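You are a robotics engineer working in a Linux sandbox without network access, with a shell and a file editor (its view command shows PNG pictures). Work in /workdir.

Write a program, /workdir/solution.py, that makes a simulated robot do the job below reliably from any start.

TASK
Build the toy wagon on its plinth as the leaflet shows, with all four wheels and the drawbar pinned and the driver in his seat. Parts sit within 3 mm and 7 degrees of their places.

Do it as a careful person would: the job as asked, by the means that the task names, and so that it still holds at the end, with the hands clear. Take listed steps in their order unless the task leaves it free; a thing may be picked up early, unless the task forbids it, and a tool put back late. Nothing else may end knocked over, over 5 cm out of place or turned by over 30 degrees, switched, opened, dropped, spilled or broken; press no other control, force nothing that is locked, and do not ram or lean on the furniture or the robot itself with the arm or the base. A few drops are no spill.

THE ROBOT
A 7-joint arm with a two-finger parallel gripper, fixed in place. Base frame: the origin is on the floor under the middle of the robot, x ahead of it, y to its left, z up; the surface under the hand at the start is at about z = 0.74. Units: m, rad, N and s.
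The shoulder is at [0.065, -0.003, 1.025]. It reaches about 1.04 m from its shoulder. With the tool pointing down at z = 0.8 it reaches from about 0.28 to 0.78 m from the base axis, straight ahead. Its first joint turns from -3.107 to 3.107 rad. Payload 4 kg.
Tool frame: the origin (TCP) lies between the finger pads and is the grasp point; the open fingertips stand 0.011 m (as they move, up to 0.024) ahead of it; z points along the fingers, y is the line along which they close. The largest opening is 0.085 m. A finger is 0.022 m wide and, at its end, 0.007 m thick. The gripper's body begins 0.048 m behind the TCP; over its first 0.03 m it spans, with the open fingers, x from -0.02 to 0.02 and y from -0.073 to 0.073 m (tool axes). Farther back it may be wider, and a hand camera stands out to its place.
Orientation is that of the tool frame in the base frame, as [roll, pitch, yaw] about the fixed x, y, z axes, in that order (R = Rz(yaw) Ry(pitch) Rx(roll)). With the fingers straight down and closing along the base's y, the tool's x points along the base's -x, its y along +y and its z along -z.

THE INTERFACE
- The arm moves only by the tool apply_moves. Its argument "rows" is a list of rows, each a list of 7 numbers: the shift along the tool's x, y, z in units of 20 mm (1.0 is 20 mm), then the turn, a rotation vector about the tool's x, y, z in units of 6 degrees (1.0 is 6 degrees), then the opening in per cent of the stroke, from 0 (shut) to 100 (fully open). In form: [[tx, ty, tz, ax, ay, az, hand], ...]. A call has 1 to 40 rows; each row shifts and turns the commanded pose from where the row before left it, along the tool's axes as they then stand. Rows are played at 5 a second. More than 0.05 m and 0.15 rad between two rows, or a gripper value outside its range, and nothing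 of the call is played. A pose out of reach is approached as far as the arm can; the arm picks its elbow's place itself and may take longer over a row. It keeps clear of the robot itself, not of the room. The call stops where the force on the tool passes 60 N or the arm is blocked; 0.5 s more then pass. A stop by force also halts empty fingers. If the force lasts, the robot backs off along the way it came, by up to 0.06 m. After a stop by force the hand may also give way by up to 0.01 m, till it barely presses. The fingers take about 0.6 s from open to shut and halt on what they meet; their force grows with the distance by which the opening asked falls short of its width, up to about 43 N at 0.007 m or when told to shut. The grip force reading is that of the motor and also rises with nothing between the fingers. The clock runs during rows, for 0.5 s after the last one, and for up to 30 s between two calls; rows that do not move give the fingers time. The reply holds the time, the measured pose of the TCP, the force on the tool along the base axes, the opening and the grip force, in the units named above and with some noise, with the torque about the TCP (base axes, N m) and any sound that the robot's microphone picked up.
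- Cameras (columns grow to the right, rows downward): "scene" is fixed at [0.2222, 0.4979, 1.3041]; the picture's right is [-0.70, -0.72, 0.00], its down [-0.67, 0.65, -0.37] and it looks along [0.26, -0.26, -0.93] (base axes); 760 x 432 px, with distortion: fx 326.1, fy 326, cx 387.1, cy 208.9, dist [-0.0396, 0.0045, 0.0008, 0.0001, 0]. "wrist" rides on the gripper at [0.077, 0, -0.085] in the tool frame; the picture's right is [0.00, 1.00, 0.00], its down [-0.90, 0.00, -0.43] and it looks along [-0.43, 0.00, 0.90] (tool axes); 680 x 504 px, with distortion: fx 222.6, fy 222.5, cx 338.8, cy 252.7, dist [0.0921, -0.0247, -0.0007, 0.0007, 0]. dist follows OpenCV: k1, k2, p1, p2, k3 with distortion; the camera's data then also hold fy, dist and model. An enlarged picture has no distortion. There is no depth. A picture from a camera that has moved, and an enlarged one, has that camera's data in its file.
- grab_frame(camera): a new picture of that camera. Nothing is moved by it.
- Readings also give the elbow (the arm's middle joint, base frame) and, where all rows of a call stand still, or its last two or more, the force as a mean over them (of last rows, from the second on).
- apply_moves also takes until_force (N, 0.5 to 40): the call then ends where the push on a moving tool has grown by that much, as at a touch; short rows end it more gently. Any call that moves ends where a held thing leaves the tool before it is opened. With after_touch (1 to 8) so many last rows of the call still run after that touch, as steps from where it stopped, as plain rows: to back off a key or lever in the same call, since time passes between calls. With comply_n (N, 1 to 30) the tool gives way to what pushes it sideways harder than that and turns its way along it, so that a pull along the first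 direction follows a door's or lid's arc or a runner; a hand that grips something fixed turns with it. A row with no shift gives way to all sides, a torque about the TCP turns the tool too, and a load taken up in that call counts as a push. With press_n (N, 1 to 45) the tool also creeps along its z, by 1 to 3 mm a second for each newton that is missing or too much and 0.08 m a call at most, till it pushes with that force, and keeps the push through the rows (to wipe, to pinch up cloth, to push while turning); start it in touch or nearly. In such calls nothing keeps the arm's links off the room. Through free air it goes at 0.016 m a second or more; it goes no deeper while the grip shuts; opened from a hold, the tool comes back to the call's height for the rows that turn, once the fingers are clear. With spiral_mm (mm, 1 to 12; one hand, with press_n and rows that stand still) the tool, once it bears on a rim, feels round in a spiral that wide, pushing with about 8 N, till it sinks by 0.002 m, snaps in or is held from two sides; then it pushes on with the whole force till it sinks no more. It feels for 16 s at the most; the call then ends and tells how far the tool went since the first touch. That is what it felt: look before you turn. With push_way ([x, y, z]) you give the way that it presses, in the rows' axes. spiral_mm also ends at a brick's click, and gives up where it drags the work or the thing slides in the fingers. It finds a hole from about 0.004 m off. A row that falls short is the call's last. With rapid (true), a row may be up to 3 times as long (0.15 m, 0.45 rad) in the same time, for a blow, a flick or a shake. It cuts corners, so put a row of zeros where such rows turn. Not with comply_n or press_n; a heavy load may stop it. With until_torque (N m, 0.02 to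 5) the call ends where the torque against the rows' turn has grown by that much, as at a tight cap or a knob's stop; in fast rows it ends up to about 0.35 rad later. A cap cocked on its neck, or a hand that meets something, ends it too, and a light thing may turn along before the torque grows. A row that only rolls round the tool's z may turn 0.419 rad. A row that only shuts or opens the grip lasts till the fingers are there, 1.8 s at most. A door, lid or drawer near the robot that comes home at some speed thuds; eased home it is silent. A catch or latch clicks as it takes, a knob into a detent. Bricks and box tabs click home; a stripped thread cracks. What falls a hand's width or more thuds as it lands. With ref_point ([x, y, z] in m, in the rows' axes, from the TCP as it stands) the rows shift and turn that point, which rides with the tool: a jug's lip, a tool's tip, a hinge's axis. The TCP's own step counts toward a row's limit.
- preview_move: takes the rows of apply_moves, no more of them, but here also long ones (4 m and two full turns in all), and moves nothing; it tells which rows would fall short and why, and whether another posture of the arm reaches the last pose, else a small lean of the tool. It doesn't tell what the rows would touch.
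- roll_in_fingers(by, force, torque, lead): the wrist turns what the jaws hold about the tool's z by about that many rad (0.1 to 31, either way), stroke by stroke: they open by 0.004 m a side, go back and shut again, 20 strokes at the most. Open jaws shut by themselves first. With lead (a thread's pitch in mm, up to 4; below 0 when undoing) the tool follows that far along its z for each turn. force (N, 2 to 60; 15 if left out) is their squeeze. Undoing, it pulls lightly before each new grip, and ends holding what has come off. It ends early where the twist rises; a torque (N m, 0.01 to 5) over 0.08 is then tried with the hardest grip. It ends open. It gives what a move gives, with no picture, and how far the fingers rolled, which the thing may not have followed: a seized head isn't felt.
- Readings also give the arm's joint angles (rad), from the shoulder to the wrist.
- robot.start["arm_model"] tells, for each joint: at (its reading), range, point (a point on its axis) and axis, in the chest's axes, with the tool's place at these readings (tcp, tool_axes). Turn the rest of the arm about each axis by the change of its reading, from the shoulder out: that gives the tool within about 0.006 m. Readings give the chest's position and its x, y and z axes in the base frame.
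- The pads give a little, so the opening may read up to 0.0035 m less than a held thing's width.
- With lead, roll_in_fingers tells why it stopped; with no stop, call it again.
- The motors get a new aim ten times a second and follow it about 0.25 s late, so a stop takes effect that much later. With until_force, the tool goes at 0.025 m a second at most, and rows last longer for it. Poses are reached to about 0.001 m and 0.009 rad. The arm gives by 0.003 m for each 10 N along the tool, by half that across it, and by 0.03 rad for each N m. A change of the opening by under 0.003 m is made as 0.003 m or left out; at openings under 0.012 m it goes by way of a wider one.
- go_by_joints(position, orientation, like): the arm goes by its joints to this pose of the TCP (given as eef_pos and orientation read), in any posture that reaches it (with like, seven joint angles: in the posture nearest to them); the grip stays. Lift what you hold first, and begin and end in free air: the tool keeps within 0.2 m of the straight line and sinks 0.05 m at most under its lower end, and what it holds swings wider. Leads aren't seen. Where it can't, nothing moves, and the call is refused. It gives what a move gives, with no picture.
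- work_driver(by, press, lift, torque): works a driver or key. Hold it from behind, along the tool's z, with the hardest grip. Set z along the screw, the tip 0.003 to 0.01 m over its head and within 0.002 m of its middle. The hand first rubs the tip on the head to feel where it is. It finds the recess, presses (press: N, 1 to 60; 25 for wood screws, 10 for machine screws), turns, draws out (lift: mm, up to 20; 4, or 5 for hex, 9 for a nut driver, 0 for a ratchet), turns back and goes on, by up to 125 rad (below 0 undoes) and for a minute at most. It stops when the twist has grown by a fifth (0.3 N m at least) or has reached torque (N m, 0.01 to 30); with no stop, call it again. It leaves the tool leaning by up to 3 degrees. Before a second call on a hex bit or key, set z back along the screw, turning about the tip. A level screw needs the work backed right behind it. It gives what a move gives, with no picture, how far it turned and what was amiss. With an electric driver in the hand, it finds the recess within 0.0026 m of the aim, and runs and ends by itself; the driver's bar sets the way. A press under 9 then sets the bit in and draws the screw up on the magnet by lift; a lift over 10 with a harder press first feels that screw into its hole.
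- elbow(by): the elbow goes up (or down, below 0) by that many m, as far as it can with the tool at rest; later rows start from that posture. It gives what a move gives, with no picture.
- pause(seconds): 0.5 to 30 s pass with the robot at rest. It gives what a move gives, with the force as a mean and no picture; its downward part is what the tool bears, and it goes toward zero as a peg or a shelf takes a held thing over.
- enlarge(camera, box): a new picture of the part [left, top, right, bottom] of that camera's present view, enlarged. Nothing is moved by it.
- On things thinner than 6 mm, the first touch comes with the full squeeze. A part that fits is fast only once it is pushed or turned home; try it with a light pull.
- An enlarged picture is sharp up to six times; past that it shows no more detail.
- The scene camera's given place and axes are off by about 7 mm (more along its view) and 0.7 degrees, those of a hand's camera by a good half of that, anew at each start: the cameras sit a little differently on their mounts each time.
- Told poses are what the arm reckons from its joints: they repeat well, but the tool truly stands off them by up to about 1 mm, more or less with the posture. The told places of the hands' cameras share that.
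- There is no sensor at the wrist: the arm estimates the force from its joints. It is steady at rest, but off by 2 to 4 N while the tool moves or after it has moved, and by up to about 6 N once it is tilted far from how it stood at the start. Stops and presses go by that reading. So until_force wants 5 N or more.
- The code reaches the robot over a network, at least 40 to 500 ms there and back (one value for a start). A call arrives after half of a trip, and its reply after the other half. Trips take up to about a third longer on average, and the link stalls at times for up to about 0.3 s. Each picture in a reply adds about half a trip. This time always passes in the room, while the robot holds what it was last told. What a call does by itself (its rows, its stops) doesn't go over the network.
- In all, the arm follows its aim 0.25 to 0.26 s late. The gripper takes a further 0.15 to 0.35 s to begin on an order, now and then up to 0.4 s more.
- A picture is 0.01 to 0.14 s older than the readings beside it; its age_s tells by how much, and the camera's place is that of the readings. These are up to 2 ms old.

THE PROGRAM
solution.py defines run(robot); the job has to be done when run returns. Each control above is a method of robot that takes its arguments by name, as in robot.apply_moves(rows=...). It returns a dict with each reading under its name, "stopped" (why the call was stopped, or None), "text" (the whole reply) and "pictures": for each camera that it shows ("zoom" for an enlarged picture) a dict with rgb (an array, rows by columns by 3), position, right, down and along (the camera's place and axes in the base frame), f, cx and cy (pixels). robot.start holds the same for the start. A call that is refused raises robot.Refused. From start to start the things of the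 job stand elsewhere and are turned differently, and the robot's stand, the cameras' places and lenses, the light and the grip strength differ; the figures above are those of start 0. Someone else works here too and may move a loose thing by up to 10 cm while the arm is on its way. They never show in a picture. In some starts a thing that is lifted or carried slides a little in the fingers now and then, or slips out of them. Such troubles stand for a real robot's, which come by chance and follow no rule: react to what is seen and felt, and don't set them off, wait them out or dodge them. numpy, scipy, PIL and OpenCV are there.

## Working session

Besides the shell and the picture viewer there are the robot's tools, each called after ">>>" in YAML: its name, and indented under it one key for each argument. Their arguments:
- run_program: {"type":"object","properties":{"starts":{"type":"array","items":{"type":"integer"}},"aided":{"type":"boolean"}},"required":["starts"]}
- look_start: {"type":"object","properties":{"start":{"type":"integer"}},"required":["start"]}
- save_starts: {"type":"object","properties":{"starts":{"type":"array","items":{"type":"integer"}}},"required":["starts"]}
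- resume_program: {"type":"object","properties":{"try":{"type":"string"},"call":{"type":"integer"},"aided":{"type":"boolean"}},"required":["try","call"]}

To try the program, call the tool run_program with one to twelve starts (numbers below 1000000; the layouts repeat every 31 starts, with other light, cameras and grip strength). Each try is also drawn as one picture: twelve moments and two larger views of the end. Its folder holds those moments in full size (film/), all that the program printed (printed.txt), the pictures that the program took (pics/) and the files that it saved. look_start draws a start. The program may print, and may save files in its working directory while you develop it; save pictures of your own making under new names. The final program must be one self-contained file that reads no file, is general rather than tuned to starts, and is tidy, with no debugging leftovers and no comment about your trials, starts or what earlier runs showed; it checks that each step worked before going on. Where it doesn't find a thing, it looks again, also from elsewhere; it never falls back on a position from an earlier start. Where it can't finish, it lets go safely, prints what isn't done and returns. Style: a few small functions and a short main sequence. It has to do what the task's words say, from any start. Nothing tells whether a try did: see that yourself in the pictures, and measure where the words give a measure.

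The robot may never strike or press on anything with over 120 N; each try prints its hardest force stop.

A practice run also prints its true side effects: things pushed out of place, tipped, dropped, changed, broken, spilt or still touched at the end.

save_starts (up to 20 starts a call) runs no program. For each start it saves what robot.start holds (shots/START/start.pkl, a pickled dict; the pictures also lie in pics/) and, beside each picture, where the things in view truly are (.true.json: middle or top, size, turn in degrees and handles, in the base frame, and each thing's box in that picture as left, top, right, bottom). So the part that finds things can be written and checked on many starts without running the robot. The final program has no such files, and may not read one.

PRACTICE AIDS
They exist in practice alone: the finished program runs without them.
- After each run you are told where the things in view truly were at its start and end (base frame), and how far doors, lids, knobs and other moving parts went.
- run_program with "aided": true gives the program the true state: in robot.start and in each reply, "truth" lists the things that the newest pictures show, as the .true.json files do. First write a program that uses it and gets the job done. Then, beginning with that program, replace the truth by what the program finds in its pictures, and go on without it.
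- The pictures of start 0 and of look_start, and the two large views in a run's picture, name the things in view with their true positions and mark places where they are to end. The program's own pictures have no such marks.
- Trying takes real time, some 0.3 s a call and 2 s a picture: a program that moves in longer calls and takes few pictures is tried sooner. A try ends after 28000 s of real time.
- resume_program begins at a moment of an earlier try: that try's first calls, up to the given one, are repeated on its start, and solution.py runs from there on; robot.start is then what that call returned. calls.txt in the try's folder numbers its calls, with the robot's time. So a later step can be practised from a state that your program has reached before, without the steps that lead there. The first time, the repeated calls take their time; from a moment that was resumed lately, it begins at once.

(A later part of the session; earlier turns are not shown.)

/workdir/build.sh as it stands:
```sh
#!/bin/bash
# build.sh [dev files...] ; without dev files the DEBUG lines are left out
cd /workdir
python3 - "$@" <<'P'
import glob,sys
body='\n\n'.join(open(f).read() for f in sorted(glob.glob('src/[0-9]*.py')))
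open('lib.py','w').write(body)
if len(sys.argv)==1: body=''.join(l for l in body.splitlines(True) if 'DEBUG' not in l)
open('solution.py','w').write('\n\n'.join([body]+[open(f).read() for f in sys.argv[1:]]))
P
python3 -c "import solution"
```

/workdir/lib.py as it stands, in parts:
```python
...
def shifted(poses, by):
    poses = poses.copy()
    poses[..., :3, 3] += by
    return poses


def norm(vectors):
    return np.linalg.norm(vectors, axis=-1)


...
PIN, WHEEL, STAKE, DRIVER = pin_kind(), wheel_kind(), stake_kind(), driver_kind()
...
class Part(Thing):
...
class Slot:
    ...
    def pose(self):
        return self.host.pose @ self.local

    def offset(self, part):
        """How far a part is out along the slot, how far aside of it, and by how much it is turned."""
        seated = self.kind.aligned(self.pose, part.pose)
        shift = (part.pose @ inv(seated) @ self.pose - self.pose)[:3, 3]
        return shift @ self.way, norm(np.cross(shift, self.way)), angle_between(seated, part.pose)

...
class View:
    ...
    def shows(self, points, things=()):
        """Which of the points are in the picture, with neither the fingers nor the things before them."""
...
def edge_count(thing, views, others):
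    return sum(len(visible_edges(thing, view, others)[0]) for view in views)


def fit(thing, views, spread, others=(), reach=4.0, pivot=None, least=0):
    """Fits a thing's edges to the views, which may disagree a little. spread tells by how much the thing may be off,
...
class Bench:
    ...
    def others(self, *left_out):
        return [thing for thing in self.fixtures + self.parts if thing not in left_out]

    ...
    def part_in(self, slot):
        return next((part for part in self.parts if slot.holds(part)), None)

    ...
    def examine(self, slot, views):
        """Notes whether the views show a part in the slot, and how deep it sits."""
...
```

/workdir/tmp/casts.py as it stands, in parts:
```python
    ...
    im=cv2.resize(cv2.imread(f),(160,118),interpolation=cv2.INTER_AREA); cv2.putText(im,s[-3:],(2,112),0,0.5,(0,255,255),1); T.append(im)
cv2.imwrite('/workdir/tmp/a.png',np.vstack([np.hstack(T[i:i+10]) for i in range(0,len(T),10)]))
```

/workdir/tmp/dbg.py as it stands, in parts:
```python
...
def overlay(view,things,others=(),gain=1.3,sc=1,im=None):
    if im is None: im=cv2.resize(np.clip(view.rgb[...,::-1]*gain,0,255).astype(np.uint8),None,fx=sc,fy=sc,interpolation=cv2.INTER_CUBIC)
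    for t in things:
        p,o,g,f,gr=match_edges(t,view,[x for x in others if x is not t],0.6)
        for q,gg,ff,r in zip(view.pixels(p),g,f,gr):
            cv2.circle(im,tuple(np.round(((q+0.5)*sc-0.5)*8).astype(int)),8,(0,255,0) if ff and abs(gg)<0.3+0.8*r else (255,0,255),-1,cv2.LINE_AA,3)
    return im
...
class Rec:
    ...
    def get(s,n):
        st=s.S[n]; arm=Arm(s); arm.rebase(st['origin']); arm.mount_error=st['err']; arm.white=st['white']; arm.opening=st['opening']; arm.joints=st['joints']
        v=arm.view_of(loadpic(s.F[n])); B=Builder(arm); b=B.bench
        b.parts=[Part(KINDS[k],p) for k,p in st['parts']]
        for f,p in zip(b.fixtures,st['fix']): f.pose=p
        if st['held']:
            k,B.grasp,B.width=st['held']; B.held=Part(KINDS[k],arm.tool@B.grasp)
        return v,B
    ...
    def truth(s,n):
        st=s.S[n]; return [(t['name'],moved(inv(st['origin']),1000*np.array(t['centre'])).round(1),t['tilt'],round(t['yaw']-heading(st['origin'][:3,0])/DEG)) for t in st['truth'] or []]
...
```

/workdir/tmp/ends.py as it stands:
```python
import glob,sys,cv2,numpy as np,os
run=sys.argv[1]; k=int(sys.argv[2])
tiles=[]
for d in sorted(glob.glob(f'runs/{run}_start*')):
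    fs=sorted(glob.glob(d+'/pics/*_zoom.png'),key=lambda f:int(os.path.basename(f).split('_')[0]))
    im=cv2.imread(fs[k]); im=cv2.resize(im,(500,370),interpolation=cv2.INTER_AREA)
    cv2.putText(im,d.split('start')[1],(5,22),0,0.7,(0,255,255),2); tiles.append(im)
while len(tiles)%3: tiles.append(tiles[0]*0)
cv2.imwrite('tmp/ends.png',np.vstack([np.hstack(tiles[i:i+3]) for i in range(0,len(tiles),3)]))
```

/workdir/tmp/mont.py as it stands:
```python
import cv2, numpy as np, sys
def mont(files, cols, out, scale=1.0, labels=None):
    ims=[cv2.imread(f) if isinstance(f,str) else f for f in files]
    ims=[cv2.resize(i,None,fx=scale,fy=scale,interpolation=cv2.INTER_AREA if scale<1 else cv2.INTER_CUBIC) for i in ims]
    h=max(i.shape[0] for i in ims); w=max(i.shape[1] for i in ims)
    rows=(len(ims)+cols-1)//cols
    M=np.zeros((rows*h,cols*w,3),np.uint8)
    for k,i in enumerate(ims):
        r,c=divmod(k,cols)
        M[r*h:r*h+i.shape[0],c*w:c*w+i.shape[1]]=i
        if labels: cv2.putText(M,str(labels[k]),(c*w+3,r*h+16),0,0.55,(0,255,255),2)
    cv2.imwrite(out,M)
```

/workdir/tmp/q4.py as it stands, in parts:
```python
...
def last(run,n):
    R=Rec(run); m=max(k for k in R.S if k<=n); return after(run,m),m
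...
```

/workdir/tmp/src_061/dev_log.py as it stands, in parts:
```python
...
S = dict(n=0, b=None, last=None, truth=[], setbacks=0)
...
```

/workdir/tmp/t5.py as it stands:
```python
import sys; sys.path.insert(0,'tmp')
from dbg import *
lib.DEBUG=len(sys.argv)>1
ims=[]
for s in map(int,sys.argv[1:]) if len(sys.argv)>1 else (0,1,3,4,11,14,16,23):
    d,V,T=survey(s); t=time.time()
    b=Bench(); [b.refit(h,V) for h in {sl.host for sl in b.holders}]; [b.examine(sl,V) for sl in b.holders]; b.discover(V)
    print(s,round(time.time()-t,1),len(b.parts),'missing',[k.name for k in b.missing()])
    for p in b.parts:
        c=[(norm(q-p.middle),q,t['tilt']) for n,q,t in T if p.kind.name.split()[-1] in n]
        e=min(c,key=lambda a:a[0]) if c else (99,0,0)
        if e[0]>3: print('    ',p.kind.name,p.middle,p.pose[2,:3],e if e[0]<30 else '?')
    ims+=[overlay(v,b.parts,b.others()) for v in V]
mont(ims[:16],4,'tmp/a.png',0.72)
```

```bash
cd /workdir && export OMP_NUM_THREADS=1 && (python3 tmp/t5.py 2>&1 | cut -c1-170 | head -30) ; cat > tmp/exm.py <<'E'
from dbg import *
import re
# single-view verify cases: old logged score against the new one
lib.DEBUG=False; out=[]
for d in sorted(glob.glob('/workdir/runs/'+sys.argv[1])):
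    run=d.split('/')[-1]; R=Rec(run); L=[l for l in open(d+'/log.txt') if 'examine' in l]; ns=[int(l.split()[0]) for l in L]
    for l,n in zip(L,ns):
        if ns.count(n)>1 or n not in R.S or n-2 in R.S or n-3 in R.S: continue
        at=np.array(re.findall(r'\[(.*?)\]',l)[0].split(),float); old=float(l.split()[-1])
        v,B=R.get(n); b=B.bench; slot=min(b.places+b.holders,key=lambda s:norm(s.pose[:3,3]-at)+99*(s.kind.name not in l))
        b.examine(slot,[v]); p=b.part_in(slot); out.append((slot.kind.name,old,p.score if p else 0,run[9:],n))
for k in sorted(set(o[0] for o in out)):
    a=np.array([o[1:3] for o in out if o[0]==k and o[1]>0.5]); print(k,len(a),np.percentile(a,[0,10,50],axis=0).T.ravel(),[o[1:] for o in out if o[0]==k and (o[1]>0.5)!=(o[2]>0.5)])
E
python3 tmp/exm.py '061_*' 2>&1 | sed 's/np.float64//g' | cut -c1-300
```

```text
0 14.3 18 missing []
     driver [  42.81 -402.76  -36.57] [-0. -0.  1.] ?
1 80.5 18 missing []
3 19.6 18 missing []
     seat [ -81.94 -385.02  -42.02] [0. 0. 1.] ?
     driver [-116.26 -167.17  -36.44] [-0. -0.  1.] ?
4 25.0 18 missing []
     driver [-184.89  -36.01  -36.53] [ 0. -0.  1.] ?
11 25.4 18 missing []
     driver [  69.36 -133.47  -36.52] [0. 0. 1.] ?
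14 18.3 18 missing []
     seat [-180.84   94.59  -42.1 ] [ 0. -0.  1.] ?
     driver [-180.47 -355.39  -36.54] [0. 0. 1.] ?
16 45.6 18 missing []
     linchpin [ -86.5  -372.51  -44.93] [ 0.27 -0.81 -0.52] (np.float64(10.817610923748063), array([ -88.16, -371.46,  -55.57]), 90)
     linchpin [-133.15  418.31  -56.08] [ 1.   -0.06 -0.  ] (np.float64(3.5417596699165625), array([-129.78,  419.25,  -55.57]), 90)
     linchpin [-142.8   398.47  -57.67] [ 0.47 -0.87  0.15] (np.float64(3.6578969344663124), array([-139.3 ,  399.49,  -57.57]), 82)
23 24.4 18 missing []
     seat [-203.63  -81.07  -41.97] [0. 0. 1.] ?
     driver [ -78.73 -299.3   -36.52] [ 0. -0.  1.] ?
     linchpin [-234.41  269.56  -61.03] [-0.68 -0.64 -0.37] (np.float64(6.432256199036411), array([-230.7 ,  270.51,  -55.86]), 90)
     linchpin [-61.7  419.19 -48.94] [ 0.93  0.07 -0.37] (np.float64(8.962385314812858), array([-62.24, 419.83, -57.86]), 82)
drawbar 10 [0.74 0.74 0.76 0.74 0.74 0.76] []
driver 10 [0.7  0.74 0.82 0.7  0.74 0.87] []
linchpin 105 [0.91 0.94 0.97 0.92 0.94 0.97] []
seat 16 [0.88 0.95 0.98 0.88 0.96 0.98] []
side rail 33 [0.55 0.82 0.91 0.72 0.84 0.9 ] []
stake 46 [0.66 0.78 0.88 0.   0.75 0.88] [(0.77, 0, '12431', 553)]
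wheel 50 [0.86 0.9  0.98 0.86 0.91 0.98] []
```

```bash
cd /workdir && export OMP_NUM_THREADS=1 && awk '$1>=546 && $1<=556' runs/061_start12431/log.txt | cut -c1-120; cat > tmp/x1.py <<'E'
from dbg import *
R=Rec('061_start12431'); v,B=R.get(553); b=B.bench
for s in b.places[10:14]:
    if b.part_in(s): print(s.pose[:3,3]); last=s
b.examine(last,[v])
print([t for t in R.truth(553) if 'stake' in t[0]])
p=Part(STAKE,last.pose); print(edge_count(p,[v],b.others()))
p.pose,sc=fit(p,[v],(0.4,0.4,3,2,2,2),b.others(b.part_in(last)),3); print(sc,last.offset(p))
cv2.imwrite('/workdir/tmp/a.png',overlay(v,[p],b.others(b.part_in(last)),gain=150/np.percentile(v.rgb,70)))
E
python3 tmp/x1.py
```

```text
 546    (loose [-0.4 -0.7  1. ] [-0.2  0.4  0. ] 0.78 0.78
 546    in hand [ 0.3 -0.7  0.2] [-0.1  0.1 -0.2] 0.78 1
 546    host [-0.   0.5  0. ] 0.07 0.87
 549    pushed [-0.6  0.7  0.3] of 12.0 [-0.3  0.3  3.5]
 553    host [0.1 0.5 0. ] 0.21 0.86
 553    examine stake [ 82. -27. -12.] [-6.1  2.4  3.6] 0.77
[ 81.95  28.56 -12.  ]
[ 82.02 -27.44 -11.98]
   host [0.1 0.5 0. ] 0.21 0.91
   examine stake [ 82. -27. -12.] [-5.6  2.9  3.9] 0.79
[('turned stake', array([-40.3, 345.1, -25.8]), 0, -90), ('turned stake', array([  4.3, 344.8, -25.8]), 0, -90), ('turned stake', array([ 82.2, -28.2,  22.2]), 0, -30), ('turned stake', array([81.7, 27.8, 22.2]), 0, -164)]
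72
0.7894736842105263 (np.float64(-5.648032345174343), np.float64(2.943585129692173), np.float64(0.06728880644848863))
```

View /workdir/tmp/a.png

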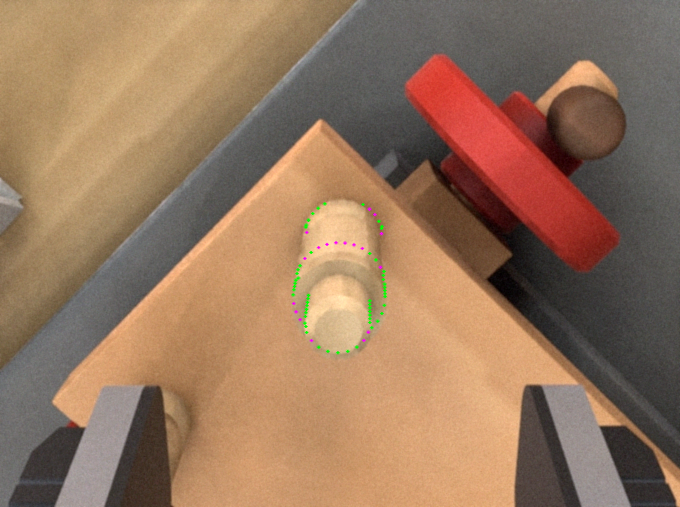

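```bash
cd /workdir && export OMP_NUM_THREADS=1 && cat > tmp/neg.py <<'E'
from dbg import *
lib.DEBUG=False; lib.SURE=0.5; out=[]
for d in sorted(glob.glob('/workdir/runs/'+sys.argv[1])):
    run=d.split('/')[-1]; R=Rec(run)
    for n in list(R.S)[3::3]:
        if R.S[n]['held'] or n>520: continue
        v,B=R.get(n); b=B.bench
        for slot in b.places[10:14]:
            part=Part(STAKE,slot.pose)
            if b.part_in(slot) or v.shows(part.corners,b.others()).mean()<0.8: continue
            if any('stake' in t[0] and norm(t[1]-part.middle)<20 for t in R.truth(n)): continue
            least=0.85*edge_count(part,[v],b.others())
            sc=max(fit(Part(STAKE,shifted(slot.pose,Z*o)),[v],(0.4,0.4,3,2,2,2),b.others(),reach=3,least=least)[1] for o in (0,5.5))
            out.append((round(float(sc),2),run[9:],n,round(least)))
print(len(out),sorted(out)[-6:])
E
(python3 tmp/neg.py '061_start124[3-5]*' & python3 tmp/neg.py '061_start124[7-8]*'; wait)
```

```text
54 [(0.18, '12471', 18, 99), (0.18, '12480', 171, 106), (0.21, '12489', 109, 106), (0.24, '12489', 272, 106), (0.28, '12473', 10, 106), (0.33, '12473', 10, 108)]
57 [(0.2, '12456', 10, 106), (0.21, '12456', 10, 105), (0.28, '12446', 395, 71), (0.3, '12446', 17, 106), (0.35, '12451', 11, 106), (0.39, '12452', 12, 107)]
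```

```bash
cd /workdir && ./build.sh && awk 'length>120' solution.py | wc -l; grep -n -i "debug\|truth\|open(\|pickle" solution.py; grep -n "#" solution.py | cut -c1-190; sed -n 1,30p solution.py; wc -l solution.py; python3 -m pyflakes solution.py 2>&1 | head; cp solution.py tmp/solution_clean3.py; rm -rf tmp/src_062; cp -r src tmp/src_062
```

```text
0
31:# ---------------------------------------------------------------- geometry
108:# ---------------------------------------------------------------- shapes
122:        self.edges = np.zeros((0, 14))  # point, tangent, the normals of both faces, colour, sort of edge
249:# ---------------------------------------------------------------- the hand
253:PLAY, LEAST_PLAY = 9.0, 5.0  # by how much the fingers stand wider than a part as they come and go
284:# ---------------------------------------------------------------- the kit
286:# The wagon's frame has its origin in the middle of the deck's top, x toward the tail and z up.
505:# ---------------------------------------------------------------- seeing
507:# For each colour, the ranges of its warmth, log(r / b), and its redness, log(r b / g g), once the jig is made neutral.
510:TOE = 20.0  # a colour cast scales the pixel values as if black lay this far below 0
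597:    keep &= norm(np.cross(edges[:, 3:6], sight)) > 0.35  # an edge seen end on would count many times over
622:    shade = (colours == BROWN)[:, None] * 150 / (rgb.max(axis=-1) + 5) ** 2  # a dark pin hardly shows its hue
744:# ---------------------------------------------------------------- the arm
908:# ---------------------------------------------------------------- finding the wagon
978:# ---------------------------------------------------------------- what is where
980:FREE, LEVEL = (6, 6, 6, 12, 12, 12), (5, 5, 0.2, 0.3, 0.3, 10)  # spreads of a part at any pose, and of one at rest
981:SURE = 0.5  # the share of a part's edges that has to be seen
984:STAKE_ENDS = copy(STAKE.shape)  # its long sides alone may be any straight edge
986:COCKED = ((7, 11), (9, 21))  # how far out of its hole a stake may stick, and its lean there in degrees
1197:        gloss = 0.3 * (part.kind is DRIVER)  # the share of a part that may mirror the jig
1314:# ---------------------------------------------------------------- choosing grips
1316:BACK = 50.0  # how far along its own axis the open hand stands off a part before and after a grip
1317:TRANSFER = 9.0  # what it costs to take a part up once more, against the costs of awkward poses and narrow gaps
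1632:# ---------------------------------------------------------------- handling
1634:TOUCH = 8.0  # N
1635:HOVER = 7.0  # how far before a slot a part is looked at
1645:        self.misses = []  # where grips and shoves have been tried since a part was last got hold of
1646:        self.parked = []  # where parts have been left that were taken off the wagon again
"""Builds the toy wagon on its plinth, in the order of the leaflet.

Every part is found by fitting its shape to pictures of the hand camera. A planner picks a grip that suits both
where the part lies and where it goes, by way of a holder or a free spot on the board if it has to; a part that
can't be gripped is first pushed or rolled clear. Each part is measured again in the fingers, put in under a force
guard and looked at afterwards: the snug pins are twisted in, and a rail is let go half way down its stakes, to settle
by itself. The main sequence is at the end of the file.

Lengths are in mm, angles in rad unless named otherwise, and poses are 4 x 4 matrices: in the base frame until the
chassis has been measured, in the wagon's frame from then on.
"""
from contextlib import suppress
from copy import copy
from functools import lru_cache
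from itertools import chain, islice, product

import cv2
import numpy as np
from scipy.linalg import block_diag
from scipy.spatial import cKDTree
from scipy.spatial.transform import Rotation

X, Y, Z = np.eye(3)
DEG = np.pi / 180


class Setback(Exception):
    """A step did not work; it may when it is tried afresh."""


2139 solution.py
python3.13: No module named pyflakes
```

>>> run_program:
  starts: [15523,15524,15525,15526,15527,15528,15529,15530,15501,15504,15511,15513]
  aided: false

```text
start 15523: the program ran to its end; ended at 1522 s after 655 calls; force stops 0; side effects: none; picture: runs/062_start15523/film.png
truly, at the start (base frame, m): wooden linchpin middle [0.001, 0.419, 0.759], turned -142.0 degrees; wooden linchpin middle [0.139, 0.415, 0.759], turned -10.0 degrees; wooden linchpin middle [-0.006, 0.644, 0.757], turned -139.0 degrees; wooden linchpin middle [0.461, 0.067, 0.759], turned -97.0 degrees; wagon wheel middle [0.174, 0.509, 0.783], turned 50.0 degrees; wagon wheel middle [0.231, 0.578, 0.783], turned 50.0 degrees; wagon wheel middle [0.474, 0.26, 0.783], turned 50.0 degrees; wagon wheel middle [0.532, 0.33, 0.783], turned 50.0 degrees; turned stake middle [0.065, 0.613, 0.789], turned -40.0 degrees; turned stake middle [0.094, 0.648, 0.789], turned -40.0 degrees; turned stake middle [0.1, 0.584, 0.789], turned -40.0 degrees; turned stake middle [0.128, 0.619, 0.789], turned -40.0 degrees; side rail middle [0.651, 0.151, 0.757], turned -16.0 degrees; side rail middle [0.632, 0.341, 0.757], turned -26.0 degrees; drawbar middle [0.187, 0.366, 0.757], turned -24.0 degrees; wagon seat middle [0.29, 0.216, 0.773], turned 42.0 degrees
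truly, at the end (base frame, m): wooden linchpin middle [0.336, 0.522, 0.79], turned -74.0 degrees; wooden linchpin middle [0.377, 0.327, 0.79], turned 61.0 degrees; wooden linchpin middle [0.301, 0.357, 0.812], turned -90.0 degrees; wooden linchpin middle [0.456, 0.423, 0.79], turned -94.0 degrees; wooden linchpin middle [0.257, 0.426, 0.79], turned 89.0 degrees; wagon wheel middle [0.27, 0.416, 0.787], turned 50.0 degrees; wagon wheel middle [0.349, 0.511, 0.787], turned 50.0 degrees; wagon wheel middle [0.363, 0.339, 0.787], turned 50.0 degrees; wagon wheel middle [0.442, 0.434, 0.787], turned -130.0 degrees; turned stake middle [0.373, 0.401, 0.837], turned -70.0 degrees; turned stake middle [0.33, 0.436, 0.837], turned -80.0 degrees; turned stake middle [0.43, 0.47, 0.837], turned -70.0 degrees; turned stake middle [0.387, 0.506, 0.837], turned -73.0 degrees; side rail middle [0.401, 0.435, 0.864], turned -39.0 degrees; side rail middle [0.358, 0.471, 0.864], turned -39.0 degrees; drawbar middle [0.275, 0.327, 0.792], turned -40.0 degrees
The wagon is built.

start 15524: the program ran to its end; ended at 1515 s after 683 calls; force stops 0; side effects: none; picture: runs/062_start15524/film.png
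truly, at the start (base frame, m): wooden linchpin middle [0.523, 0.414, 0.759], turned 114.0 degrees; wooden linchpin middle [0.351, 0.55, 0.759], turned 82.0 degrees; wooden linchpin middle [0.34, 0.625, 0.759], turned 148.0 degrees; wooden linchpin middle [0.689, 0.081, 0.759], turned -108.0 degrees; wooden linchpin middle [0.764, -0.003, 0.759], turned 156.0 degrees; wagon wheel middle [0.375, 0.376, 0.783], turned 41.0 degrees; wagon wheel middle [0.443, 0.435, 0.783], turned 41.0 degrees; wagon wheel middle [0.63, 0.081, 0.783], turned 41.0 degrees; wagon wheel middle [0.698, 0.14, 0.783], turned 41.0 degrees; turned stake middle [0.285, 0.497, 0.789], turned -49.0 degrees; turned stake middle [0.319, 0.526, 0.789], turned -49.0 degrees; turned stake middle [0.315, 0.463, 0.789], turned -49.0 degrees; turned stake middle [0.349, 0.492, 0.789], turned -49.0 degrees; side rail middle [0.437, 0.19, 0.757], turned -152.0 degrees; side rail middle [0.8, -0.056, 0.757], turned -68.0 degrees; drawbar middle [0.326, 0.275, 0.757], turned -49.0 degrees
truly, at the end (base frame, m): wooden linchpin middle [0.475, 0.205, 0.812], turned 89.0 degrees; wooden linchpin middle [0.444, 0.281, 0.79], turned -82.0 degrees; wooden linchpin middle [0.545, 0.163, 0.79], turned -105.0 degrees; wooden linchpin middle [0.538, 0.361, 0.79], turned -105.0 degrees; wooden linchpin middle [0.639, 0.244, 0.79], turned -150.0 degrees; wagon wheel middle [0.455, 0.268, 0.787], turned -139.0 degrees; wagon wheel middle [0.549, 0.348, 0.787], turned -139.0 degrees; wagon wheel middle [0.534, 0.176, 0.787], turned 41.0 degrees; wagon wheel middle [0.628, 0.257, 0.787], turned -139.0 degrees; turned stake middle [0.554, 0.236, 0.837], turned -80.0 degrees; turned stake middle [0.517, 0.279, 0.837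], turned -95.0 degrees; turned stake middle [0.622, 0.295, 0.837], turned -80.0 degrees; turned stake middle [0.585, 0.337, 0.837], turned -109.0 degrees; side rail middle [0.587, 0.265, 0.864], turned 131.0 degrees; side rail middle [0.551, 0.308, 0.864], turned -49.0 degrees; drawbar middle [0.444, 0.18, 0.792], turned -49.0 degrees
Setback: the drawbar has slipped out of the fingers
The wagon is built.

start 15525: the program ran to its end; ended at 1546 s after 683 calls; force stops 0; side effects: none; picture: runs/062_start15525/film.png
truly, at the start (base frame, m): wooden linchpin middle [0.266, 0.299, 0.759], turned 120.0 degrees; wooden linchpin middle [0.259, 0.649, 0.759], turned 39.0 degrees; wooden linchpin middle [0.112, 0.461, 0.759], turned 25.0 degrees; wooden linchpin middle [0.602, 0.225, 0.759], turned -40.0 degrees; wooden linchpin middle [0.696, -0.018, 0.759], turned -62.0 degrees; wagon wheel middle [0.319, 0.449, 0.783], turned 41.0 degrees; wagon wheel middle [0.387, 0.508, 0.783], turned 41.0 degrees; wagon wheel middle [0.574, 0.154, 0.783], turned 41.0 degrees; wagon wheel middle [0.642, 0.213, 0.783], turned 41.0 degrees; turned stake middle [0.23, 0.57, 0.789], turned -49.0 degrees; turned stake middle [0.264, 0.599, 0.789], turned -49.0 degrees; turned stake middle [0.259, 0.536, 0.789], turned -49.0 degrees; turned stake middle [0.293, 0.565, 0.789], turned -49.0 degrees; side rail middle [0.418, 0.176, 0.757], turned -53.0 degrees; side rail middle [0.609, -0.028, 0.757], turned -64.0 degrees; drawbar middle [0.348, 0.372, 0.757], turned -16.0 degrees
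truly, at the end (base frame, m): wooden linchpin middle [0.482, 0.435, 0.79], turned -61.0 degrees; wooden linchpin middle [0.489, 0.236, 0.79], turned 98.0 degrees; wooden linchpin middle [0.388, 0.353, 0.79], turned 121.0 degrees; wooden linchpin middle [0.419, 0.278, 0.812], turned -135.0 degrees; wooden linchpin middle [0.583, 0.318, 0.79], turned -128.0 degrees; wagon wheel middle [0.399, 0.34, 0.787], turned -139.0 degrees; wagon wheel middle [0.493, 0.422, 0.787], turned 41.0 degrees; wagon wheel middle [0.478, 0.25, 0.787], turned 41.0 degrees; wagon wheel middle [0.572, 0.33, 0.787], turned 41.0 degrees; turned stake middle [0.498, 0.309, 0.837], turned -94.0 degrees; turned stake middle [0.462, 0.351, 0.837], turned -79.0 degrees; turned stake middle [0.566, 0.368, 0.837], turned -80.0 degrees; turned stake middle [0.529, 0.411, 0.837], turned -79.0 degrees; side rail middle [0.496, 0.381, 0.864], turned -49.0 degrees; side rail middle [0.531, 0.339, 0.864], turned -49.0 degrees; drawbar middle [0.39, 0.252, 0.792], turned -49.0 degrees
The wagon is built.

start 15526: the program ran to its end; ended at 1595 s after 695 calls; force stops 0; side effects: none; picture: runs/062_start15526/film.png
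truly, at the start (base frame, m): wooden linchpin middle [0.284, 0.37, 0.759], turned -160.0 degrees; wooden linchpin middle [0.363, 0.147, 0.759], turned -13.0 degrees; wooden linchpin middle [0.219, 0.307, 0.759], turned 22.0 degrees; wooden linchpin middle [0.424, -0.006, 0.759], turned 38.0 degrees; wagon wheel middle [0.353, 0.34, 0.783], turned 41.0 degrees; wagon wheel middle [0.421, 0.399, 0.783], turned 41.0 degrees; wagon wheel middle [0.607, 0.045, 0.783], turned 41.0 degrees; wagon wheel middle [0.676, 0.103, 0.783], turned 41.0 degrees; turned stake middle [0.264, 0.461, 0.789], turned -49.0 degrees; turned stake middle [0.298, 0.491, 0.789], turned -49.0 degrees; turned stake middle [0.293, 0.427, 0.789], turned -49.0 degrees; turned stake middle [0.327, 0.456, 0.789], turned -49.0 degrees; side rail middle [0.528, 0.097, 0.757], turned 95.0 degrees; drawbar middle [0.475, 0.319, 0.757], turned -56.0 degrees; wagon seat middle [0.656, -0.123, 0.773], turned 82.0 degrees; toy driver middle [0.723, -0.103, 0.778], turned -60.0 degrees
truly, at the end (base frame, m): wooden linchpin middle [0.522, 0.126, 0.79], turned 95.0 degrees; wooden linchpin middle [0.616, 0.207, 0.79], turned 55.0 degrees; wooden linchpin middle [0.421, 0.244, 0.79], turned -131.0 degrees; wooden linchpin middle [0.452, 0.168, 0.812], turned -171.0 degrees; wooden linchpin middle [0.515, 0.325, 0.79], turned -146.0 degrees; wagon wheel middle [0.433, 0.231, 0.787], turned -139.0 degrees; wagon wheel middle [0.527, 0.311, 0.787], turned -139.0 degrees; wagon wheel middle [0.511, 0.139, 0.787], turned 41.0 degrees; wagon wheel middle [0.605, 0.22, 0.787], turned 41.0 degrees; turned stake middle [0.531, 0.199, 0.837], turned -94.0 degrees; turned stake middle [0.494, 0.241, 0.837],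 turned -94.0 degrees; turned stake middle [0.6, 0.258, 0.837], turned -80.0 degrees; turned stake middle [0.563, 0.3, 0.837], turned -108.0 degrees; side rail middle [0.566, 0.228, 0.864], turned 130.0 degrees; side rail middle [0.528, 0.271, 0.864], turned 130.0 degrees; drawbar middle [0.422, 0.143, 0.792], turned -50.0 degrees
Setback: the arm does not get where it should
The wagon is built.

start 15527: the program ran to its end; ended at 1878 s after 727 calls; force stops 0; side effects: none; picture: runs/062_start15527/film.png
truly, at the start (base frame, m): wooden linchpin middle [0.303, 0.616, 0.759], turned 141.0 degrees; wooden linchpin middle [0.427, 0.209, 0.759], turned -94.0 degrees; wooden linchpin middle [0.213, 0.448, 0.759], turned 87.0 degrees; wooden linchpin middle [0.751, 0.157, 0.759], turned -115.0 degrees; wooden linchpin middle [0.706, 0.071, 0.759], turned 38.0 degrees; wagon wheel middle [0.426, 0.448, 0.783], turned 43.0 degrees; wagon wheel middle [0.492, 0.508, 0.783], turned 43.0 degrees; wagon wheel middle [0.689, 0.16, 0.783], turned 43.0 degrees; wagon wheel middle [0.755, 0.221, 0.783], turned 43.0 degrees; turned stake middle [0.332, 0.566, 0.789], turned -47.0 degrees; turned stake middle [0.366, 0.596, 0.789], turned -47.0 degrees; turned stake middle [0.363, 0.532, 0.789], turned -47.0 degrees; turned stake middle [0.396, 0.563, 0.789], turned -47.0 degrees; side rail middle [0.716, 0.31, 0.757], turned 179.0 degrees; side rail middle [0.806, 0.043, 0.757], turned -167.0 degrees; drawbar middle [0.447, 0.328, 0.757], turned -179.0 degrees
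truly, at the end (base frame, m): wooden linchpin middle [0.602, 0.239, 0.79], turned -78.0 degrees; wooden linchpin middle [0.694, 0.323, 0.79], turned 73.0 degrees; wooden linchpin middle [0.589, 0.437, 0.79], turned 96.0 degrees; wooden linchpin middle [0.498, 0.354, 0.79], turned 132.0 degrees; wooden linchpin middle [0.531, 0.279, 0.812], turned 91.0 degrees; wagon wheel middle [0.509, 0.341, 0.787], turned -138.0 degrees; wagon wheel middle [0.601, 0.425, 0.787], turned -138.0 degrees; wagon wheel middle [0.591, 0.252, 0.787], turned 42.0 degrees; wagon wheel middle [0.682, 0.336, 0.787], turned 42.0 degrees; turned stake middle [0.571, 0.354, 0.837], turned -90.0 degrees; turned stake middle [0.609, 0.312, 0.837], turned -81.0 degrees; turned stake middle [0.675, 0.373, 0.837], turned 175.0 degrees; turned stake middle [0.638, 0.414, 0.837], turned -58.0 degrees; side rail middle [0.604, 0.384, 0.864], turned -48.0 degrees; side rail middle [0.642, 0.343, 0.864], turned -48.0 degrees; drawbar middle [0.502, 0.253, 0.792], turned -47.0 degrees
The wagon is built.

start 15528: the program ran to its end; ended at 1411 s after 570 calls; force stops 0; side effects: none; picture: runs/062_start15528/film.png
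truly, at the start (base frame, m): wooden linchpin middle [0.279, 0.658, 0.759], turned -13.0 degrees; wooden linchpin middle [0.317, 0.502, 0.759], turned -105.0 degrees; wooden linchpin middle [0.099, 0.741, 0.763], turned 51.0 degrees; wooden linchpin middle [0.719, 0.206, 0.759], turned -160.0 degrees; wooden linchpin middle [0.662, 0.157, 0.759], turned -128.0 degrees; wagon wheel middle [0.237, 0.526, 0.783], turned 46.0 degrees; wagon wheel middle [0.3, 0.59, 0.783], turned 46.0 degrees; wagon wheel middle [0.517, 0.255, 0.783], turned 46.0 degrees; wagon wheel middle [0.58, 0.319, 0.783], turned 46.0 degrees; turned stake middle [0.137, 0.638, 0.789], turned -44.0 degrees; turned stake middle [0.168, 0.67, 0.789], turned -44.0 degrees; turned stake middle [0.169, 0.607, 0.789], turned -44.0 degrees; turned stake middle [0.201, 0.639, 0.789], turned -44.0 degrees; side rail middle [0.629, 0.264, 0.757], turned 168.0 degrees; side rail middle [0.533, 0.043, 0.757], turned 48.0 degrees; drawbar middle [0.28, 0.31, 0.757], turned 158.0 degrees
truly, at the end (base frame, m): wooden linchpin middle [0.352, 0.363, 0.812], turned -70.0 degrees; wooden linchpin middle [0.314, 0.436, 0.791], turned -121.0 degrees; wooden linchpin middle [0.4, 0.525, 0.79], turned 80.0 degrees; wooden linchpin middle [0.425, 0.328, 0.79], turned 35.0 degrees; wooden linchpin middle [0.512, 0.417, 0.79], turned -122.0 degrees; wagon wheel middle [0.326, 0.424, 0.787], turned -134.0 degrees; wagon wheel middle [0.413, 0.513, 0.787], turned -134.0 degrees; wagon wheel middle [0.413, 0.34, 0.787], turned 46.0 degrees; wagon wheel middle [0.5, 0.429, 0.787], turned 46.0 degrees; turned stake middle [0.387, 0.44, 0.837], turned -74.0 degrees; turned stake middle [0.428, 0.402, 0.837], turned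 75.0 degrees; turned stake middle [0.49, 0.466, 0.837], turned -75.0 degrees; turned stake middle [0.449, 0.505, 0.837], turned -74.0 degrees; side rail middle [0.418, 0.472, 0.864], turned 136.0 degrees; side rail middle [0.458, 0.434, 0.864], turned 136.0 degrees; drawbar middle [0.324, 0.336, 0.792], turned -45.0 degrees
The wagon is built.

start 15529: the program ran to its end; ended at 1459 s after 670 calls; force stops 0; side effects: none; picture: runs/062_start15529/film.png
truly, at the start (base frame, m): wooden linchpin middle [0.205, 0.552, 0.759], turned 38.0 degrees; wooden linchpin middle [0.083, 0.598, 0.759], turned 176.0 degrees; wooden linchpin middle [0.321, 0.399, 0.759], turned -144.0 degrees; wooden linchpin middle [0.484, 0.213, 0.759], turned 90.0 degrees; wooden linchpin middle [0.6, 0.049, 0.759], turned 40.0 degrees; wagon wheel middle [0.308, 0.491, 0.783], turned 38.0 degrees; wagon wheel middle [0.378, 0.546, 0.783], turned 38.0 degrees; wagon wheel middle [0.549, 0.184, 0.783], turned 38.0 degrees; wagon wheel middle [0.619, 0.24, 0.783], turned 38.0 degrees; turned stake middle [0.224, 0.615, 0.789], turned -52.0 degrees; turned stake middle [0.259, 0.643, 0.789], turned -52.0 degrees; turned stake middle [0.251, 0.58, 0.789], turned -52.0 degrees; turned stake middle [0.287, 0.608, 0.789], turned -52.0 degrees; side rail middle [0.659, 0.191, 0.757], turned -67.0 degrees; side rail middle [0.616, 0.335, 0.757], turned 147.0 degrees; drawbar middle [0.422, 0.482, 0.757], turned -22.0 degrees
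truly, at the end (base frame, m): wooden linchpin middle [0.468, 0.27, 0.79], turned 71.0 degrees; wooden linchpin middle [0.4, 0.315, 0.812], turned 34.0 degrees; wooden linchpin middle [0.469, 0.469, 0.79], turned -102.0 degrees; wooden linchpin middle [0.372, 0.392, 0.79], turned -152.0 degrees; wooden linchpin middle [0.565, 0.347, 0.79], turned -133.0 degrees; wagon wheel middle [0.383, 0.378, 0.787], turned -141.0 degrees; wagon wheel middle [0.48, 0.455, 0.787], turned -142.0 degrees; wagon wheel middle [0.457, 0.284, 0.787], turned 38.0 degrees; wagon wheel middle [0.554, 0.361, 0.787], turned 38.0 degrees; turned stake middle [0.445, 0.386, 0.837], turned -85.0 degrees; turned stake middle [0.479, 0.343, 0.837], turned -86.0 degrees; turned stake middle [0.55, 0.398, 0.837], turned -82.0 degrees; turned stake middle [0.516, 0.442, 0.837], turned -88.0 degrees; side rail middle [0.48, 0.414, 0.864], turned -52.0 degrees; side rail middle [0.515, 0.371, 0.864], turned 128.0 degrees; drawbar middle [0.369, 0.291, 0.792], turned -52.0 degrees
The wagon is built.

start 15530: the program ran to its end; ended at 1708 s after 736 calls; force stops 0; side effects: none; picture: runs/062_start15530/film.png
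truly, at the start (base frame, m): wooden linchpin middle [0.233, 0.707, 0.759], turned -166.0 degrees; wooden linchpin middle [0.432, 0.525, 0.759], turned -68.0 degrees; wooden linchpin middle [0.125, 0.641, 0.754], turned -110.0 degrees; wooden linchpin middle [0.362, 0.32, 0.759], turned -171.0 degrees; wooden linchpin middle [0.434, 0.27, 0.759], turned -22.0 degrees; wagon wheel middle [0.356, 0.529, 0.783], turned 48.0 degrees; wagon wheel middle [0.416, 0.596, 0.783], turned 48.0 degrees; wagon wheel middle [0.647, 0.27, 0.783], turned 48.0 degrees; wagon wheel middle [0.707, 0.337, 0.783], turned 48.0 degrees; turned stake middle [0.251, 0.637, 0.789], turned -42.0 degrees; turned stake middle [0.281, 0.67, 0.789], turned -42.0 degrees; turned stake middle [0.285, 0.607, 0.789], turned -42.0 degrees; turned stake middle [0.315, 0.64, 0.789], turned -42.0 degrees; side rail middle [0.66, 0.428, 0.757], turned -96.0 degrees; side rail middle [0.665, 0.232, 0.757], turned 140.0 degrees; drawbar middle [0.284, 0.399, 0.757], turned -119.0 degrees
truly, at the end (base frame, m): wooden linchpin middle [0.477, 0.372, 0.812], turned 54.0 degrees; wooden linchpin middle [0.635, 0.432, 0.79], turned -122.0 degrees; wooden linchpin middle [0.552, 0.34, 0.79], turned 81.0 degrees; wooden linchpin middle [0.52, 0.535, 0.79], turned 103.0 degrees; wooden linchpin middle [0.437, 0.443, 0.79], turned -100.0 degrees; wagon wheel middle [0.45, 0.432, 0.787], turned -132.0 degrees; wagon wheel middle [0.533, 0.524, 0.787], turned 48.0 degrees; wagon wheel middle [0.54, 0.351, 0.787], turned 48.0 degrees; wagon wheel middle [0.623, 0.443, 0.787], turned 48.0 degrees; turned stake middle [0.51, 0.45, 0.837], turned -87.0 degrees; turned stake middle [0.552, 0.413, 0.837], turned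 -30.0 degrees; turned stake middle [0.612, 0.48, 0.837], turned -165.0 degrees; turned stake middle [0.57, 0.517, 0.837], turned -132.0 degrees; side rail middle [0.54, 0.483, 0.864], turned -42.0 degrees; side rail middle [0.581, 0.446, 0.864], turned 138.0 degrees; drawbar middle [0.451, 0.342, 0.792], turned -42.0 degrees
Setback: something is in the way
The wagon is built.

start 15501: the program ran to its end; ended at 1634 s after 684 calls; force stops 0; side effects: none; picture: runs/062_start15501/film.png
truly, at the start (base frame, m): wooden linchpin middle [0.242, 0.702, 0.759], turned -56.0 degrees; wooden linchpin middle [0.216, 0.535, 0.759], turned 121.0 degrees; wooden linchpin middle [0.344, 0.377, 0.759], turned 142.0 degrees; wooden linchpin middle [0.593, 0.26, 0.759], turned 20.0 degrees; wooden linchpin middle [0.643, 0.353, 0.759], turned 35.0 degrees; wagon wheel middle [0.233, 0.588, 0.783], turned 49.0 degrees; wagon wheel middle [0.291, 0.656, 0.783], turned 49.0 degrees; wagon wheel middle [0.528, 0.333, 0.783], turned 49.0 degrees; wagon wheel middle [0.586, 0.401, 0.783], turned 49.0 degrees; turned stake middle [0.126, 0.695, 0.789], turned -41.0 degrees; turned stake middle [0.156, 0.729, 0.789], turned -41.0 degrees; turned stake middle [0.16, 0.665, 0.789], turned -41.0 degrees; turned stake middle [0.19, 0.699, 0.789], turned -41.0 degrees; side rail middle [0.51, 0.443, 0.757], turned -163.0 degrees; side rail middle [0.682, 0.206, 0.757], turned -35.0 degrees; drawbar middle [0.039, 0.739, 0.757], turned 176.0 degrees
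truly, at the end (base frame, m): wooden linchpin middle [0.356, 0.433, 0.812], turned 67.0 degrees; wooden linchpin middle [0.431, 0.402, 0.79], turned 106.0 degrees; wooden linchpin middle [0.314, 0.503, 0.79], turned -29.0 degrees; wooden linchpin middle [0.395, 0.597, 0.79], turned -51.0 degrees; wooden linchpin middle [0.512, 0.496, 0.79], turned -73.0 degrees; wagon wheel middle [0.327, 0.492, 0.787], turned -131.0 degrees; wagon wheel middle [0.408, 0.586, 0.787], turned 49.0 degrees; wagon wheel middle [0.419, 0.413, 0.787], turned 49.0 degrees; wagon wheel middle [0.5, 0.507, 0.787], turned 49.0 degrees; turned stake middle [0.387, 0.512, 0.837], turned -98.0 degrees; turned stake middle [0.43, 0.475, 0.837], turned -87.0 degrees; turned stake middle [0.488, 0.543, 0.837], turned 170.0 degrees; turned stake middle [0.446, 0.58, 0.837], turned -29.0 degrees; side rail middle [0.417, 0.546, 0.864], turned 140.0 degrees; side rail middle [0.459, 0.51, 0.864], turned -41.0 degrees; drawbar middle [0.331, 0.404, 0.792], turned -41.0 degrees
The wagon is built.

start 15504: the program ran to its end; ended at 1438 s after 672 calls; force stops 0; side effects: none; picture: runs/062_start15504/film.png
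truly, at the start (base frame, m): wooden linchpin middle [0.269, 0.542, 0.759], turned 110.0 degrees; wooden linchpin middle [0.483, 0.595, 0.759], turned 71.0 degrees; wooden linchpin middle [0.169, 0.538, 0.759], turned 174.0 degrees; wooden linchpin middle [0.604, 0.342, 0.759], turned -51.0 degrees; wooden linchpin middle [0.517, 0.058, 0.763], turned 151.0 degrees; wagon wheel middle [0.326, 0.559, 0.783], turned 41.0 degrees; wagon wheel middle [0.393, 0.618, 0.783], turned 41.0 degrees; wagon wheel middle [0.583, 0.266, 0.783], turned 41.0 degrees; wagon wheel middle [0.651, 0.325, 0.783], turned 41.0 degrees; turned stake middle [0.235, 0.679, 0.789], turned -49.0 degrees; turned stake middle [0.269, 0.709, 0.789], turned -49.0 degrees; turned stake middle [0.265, 0.645, 0.789], turned -49.0 degrees; turned stake middle [0.299, 0.675, 0.789], turned -49.0 degrees; side rail middle [0.666, 0.233, 0.757], turned -49.0 degrees; side rail middle [0.744, 0.179, 0.757], turned -169.0 degrees; drawbar middle [0.252, 0.454, 0.757], turned 47.0 degrees
truly, at the end (base frame, m): wooden linchpin middle [0.497, 0.347, 0.79], turned -127.0 degrees; wooden linchpin middle [0.427, 0.388, 0.812], turned 107.0 degrees; wooden linchpin middle [0.395, 0.463, 0.79], turned 48.0 degrees; wooden linchpin middle [0.591, 0.428, 0.79], turned -145.0 degrees; wooden linchpin middle [0.489, 0.545, 0.79], turned 50.0 degrees; wagon wheel middle [0.407, 0.451, 0.787], turned -139.0 degrees; wagon wheel middle [0.5, 0.532, 0.787], turned 41.0 degrees; wagon wheel middle [0.486, 0.36, 0.787], turned 41.0 degrees; wagon wheel middle [0.579, 0.441, 0.787], turned -139.0 degrees; turned stake middle [0.469, 0.462, 0.837], turned -64.0 degrees; turned stake middle [0.505, 0.419, 0.837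], turned -109.0 degrees; turned stake middle [0.573, 0.478, 0.837], turned -34.0 degrees; turned stake middle [0.536, 0.52, 0.837], turned -49.0 degrees; side rail middle [0.503, 0.492, 0.864], turned -49.0 degrees; side rail middle [0.539, 0.449, 0.864], turned 131.0 degrees; drawbar middle [0.397, 0.363, 0.792], turned -49.0 degrees
The wagon is built.

start 15511: the program ran to its end; ended at 1842 s after 798 calls; force stops 0; side effects: none; picture: runs/062_start15511/film.png
truly, at the start (base frame, m): wooden linchpin middle [0.237, 0.631, 0.759], turned 101.0 degrees; wooden linchpin middle [0.324, 0.103, 0.759], turned 84.0 degrees; wooden linchpin middle [0.345, 0.067, 0.755], turned -45.0 degrees; wagon wheel middle [0.255, 0.428, 0.783], turned 43.0 degrees; wagon wheel middle [0.321, 0.489, 0.783], turned 43.0 degrees; wagon wheel middle [0.52, 0.142, 0.783], turned 43.0 degrees; wagon wheel middle [0.586, 0.203, 0.783], turned 43.0 degrees; turned stake middle [0.161, 0.546, 0.789], turned -47.0 degrees; turned stake middle [0.194, 0.576, 0.789], turned -47.0 degrees; turned stake middle [0.192, 0.513, 0.789], turned -47.0 degrees; turned stake middle [0.225, 0.543, 0.789], turned -47.0 degrees; side rail middle [0.554, -0.052, 0.757], turned 120.0 degrees; side rail middle [0.452, 0.202, 0.757], turned -39.0 degrees; drawbar middle [0.188, 0.266, 0.757], turned -124.0 degrees; wagon seat middle [0.709, 0.034, 0.773], turned -141.0 degrees; toy driver middle [0.566, 0.268, 0.778], turned -67.0 degrees
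truly, at the end (base frame, m): wooden linchpin middle [0.327, 0.334, 0.79], turned -80.0 degrees; wooden linchpin middle [0.361, 0.26, 0.812], turned 45.0 degrees; wooden linchpin middle [0.418, 0.419, 0.79], turned -80.0 degrees; wooden linchpin middle [0.523, 0.305, 0.79], turned 120.0 degrees; wooden linchpin middle [0.432, 0.221, 0.79], turned 79.0 degrees; wagon wheel middle [0.338, 0.322, 0.787], turned -137.0 degrees; wagon wheel middle [0.429, 0.406, 0.787], turned -137.0 degrees; wagon wheel middle [0.421, 0.233, 0.787], turned 43.0 degrees; wagon wheel middle [0.512, 0.317, 0.787], turned 43.0 degrees; turned stake middle [0.438, 0.294, 0.837], turned -93.0 degrees; turned stake middle [0.4, 0.335, 0.837], turned -99.0 degrees; turned stake middle [0.504, 0.355, 0.837], turned -92.0 degrees; turned stake middle [0.466, 0.396, 0.837], turned -78.0 degrees; side rail middle [0.471, 0.324, 0.864], turned 133.0 degrees; side rail middle [0.433, 0.366, 0.864], turned 133.0 degrees; drawbar middle [0.332, 0.233, 0.792], turned -47.0 degrees
Setback: the linchpin has slipped out of the fingers
Setback: the linchpin has slipped out of the fingers
Setback: the side rail has slipped out of the fingers
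The wagon is built.

start 15513: the program ran to its end; ended at 1913 s after 762 calls; force stops 0; side effects: none; picture: runs/062_start15513/film.png
truly, at the start (base frame, m): wooden linchpin middle [0.237, 0.239, 0.759], turned -42.0 degrees; wooden linchpin middle [0.257, 0.2, 0.759], turned -42.0 degrees; wooden linchpin middle [0.61, 0.053, 0.759], turned 92.0 degrees; wagon wheel middle [0.261, 0.464, 0.783], turned 41.0 degrees; wagon wheel middle [0.329, 0.524, 0.783], turned 41.0 degrees; wagon wheel middle [0.518, 0.17, 0.783], turned 41.0 degrees; wagon wheel middle [0.586, 0.23, 0.783], turned 41.0 degrees; turned stake middle [0.171, 0.585, 0.789], turned -49.0 degrees; turned stake middle [0.205, 0.614, 0.789], turned -49.0 degrees; turned stake middle [0.201, 0.551, 0.789], turned -49.0 degrees; turned stake middle [0.235, 0.58, 0.789], turned -49.0 degrees; side rail middle [0.585, 0.296, 0.757], turned -49.0 degrees; side rail middle [0.568, -0.031, 0.757], turned 79.0 degrees; drawbar middle [0.308, 0.414, 0.757], turned 130.0 degrees; wagon seat middle [0.442, 0.183, 0.773], turned -12.0 degrees; toy driver middle [0.679, 0.15, 0.778], turned 101.0 degrees
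truly, at the end (base frame, m): wooden linchpin middle [0.425, 0.45, 0.79], turned -104.0 degrees; wooden linchpin middle [0.331, 0.369, 0.79], turned -83.0 degrees; wooden linchpin middle [0.527, 0.333, 0.79], turned -42.0 degrees; wooden linchpin middle [0.363, 0.293, 0.812], turned 40.0 degrees; wooden linchpin middle [0.433, 0.252, 0.79], turned 74.0 degrees; wagon wheel middle [0.343, 0.355, 0.787], turned -139.0 degrees; wagon wheel middle [0.436, 0.437, 0.787], turned -139.0 degrees; wagon wheel middle [0.422, 0.264, 0.787], turned 41.0 degrees; wagon wheel middle [0.515, 0.347, 0.787], turned 41.0 degrees; turned stake middle [0.441, 0.325, 0.837], turned -81.0 degrees; turned stake middle [0.405, 0.367, 0.837], turned -80.0 degrees; turned stake middle [0.509, 0.384, 0.837], turned -41.0 degrees; turned stake middle [0.472, 0.426, 0.837], turned -79.0 degrees; side rail middle [0.439, 0.396, 0.864], turned -49.0 degrees; side rail middle [0.475, 0.354, 0.864], turned 131.0 degrees; drawbar middle [0.333, 0.267, 0.792], turned -49.0 degrees
Setback: the fingers have missed the linchpin
The wagon is built.
```

```bash
cd /workdir && export OMP_NUM_THREADS=1; python3 tmp/ends.py 062 -1; python3 tmp/endm.py 062 2>&1 | cut -c1-170
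```

```text
15501 views 2  | seat: up 0.1 aside 0.3 turn 0.1 (edges 0.86)  | driver: up 0.3 aside 0.1 turn 0.3 (edges 0.88)
15504 views 2  | seat: up 0.1 aside 0.4 turn 0.2 (edges 0.88)  | driver: up 0.3 aside 0.8 turn 0.3 (edges 0.87)
15511 views 2  | seat: up 0.1 aside 0.5 turn 0.7 (edges 0.82)  | driver: up 0.2 aside 1.0 turn 0.4 (edges 0.87)
15513 views 2  | seat: up 0.2 aside 0.7 turn 0.8 (edges 0.87)  | driver: up 0.2 aside 0.7 turn 0.4 (edges 0.90)
15523 views 2  | seat: up 0.1 aside 0.4 turn 0.3 (edges 0.88)  | driver: up 0.3 aside 0.6 turn 0.3 (edges 0.89)
15524 views 2  | seat: up -0.0 aside 0.5 turn 0.6 (edges 0.85)  | driver: up 0.1 aside 1.4 turn 0.7 (edges 0.83)
15525 views 2  | seat: up -0.1 aside 0.4 turn 0.6 (edges 0.87)  | driver: up 0.3 aside 1.2 turn 1.0 (edges 0.85)
15526 views 2  | seat: up 0.0 aside 0.4 turn 0.9 (edges 0.80)  | driver: up 0.2 aside 1.6 turn 0.6 (edges 0.84)
15527 views 2  | seat: up -0.0 aside 0.5 turn 0.1 (edges 0.86)  | driver: up 0.2 aside 1.3 turn 0.1 (edges 0.86)
15528 views 2  | seat: up 0.0 aside 0.5 turn 0.4 (edges 0.83)  | driver: up 0.1 aside 1.0 turn 0.2 (edges 0.86)
15529 views 2  | seat: up 0.2 aside 0.2 turn 0.5 (edges 0.84)  | driver: up 0.2 aside 0.1 turn 0.2 (edges 0.91)
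15530 views 2  | seat: up 0.3 aside 0.5 turn 1.0 (edges 0.83)  | driver: up 0.3 aside 0.5 turn 0.3 (edges 0.89)
```

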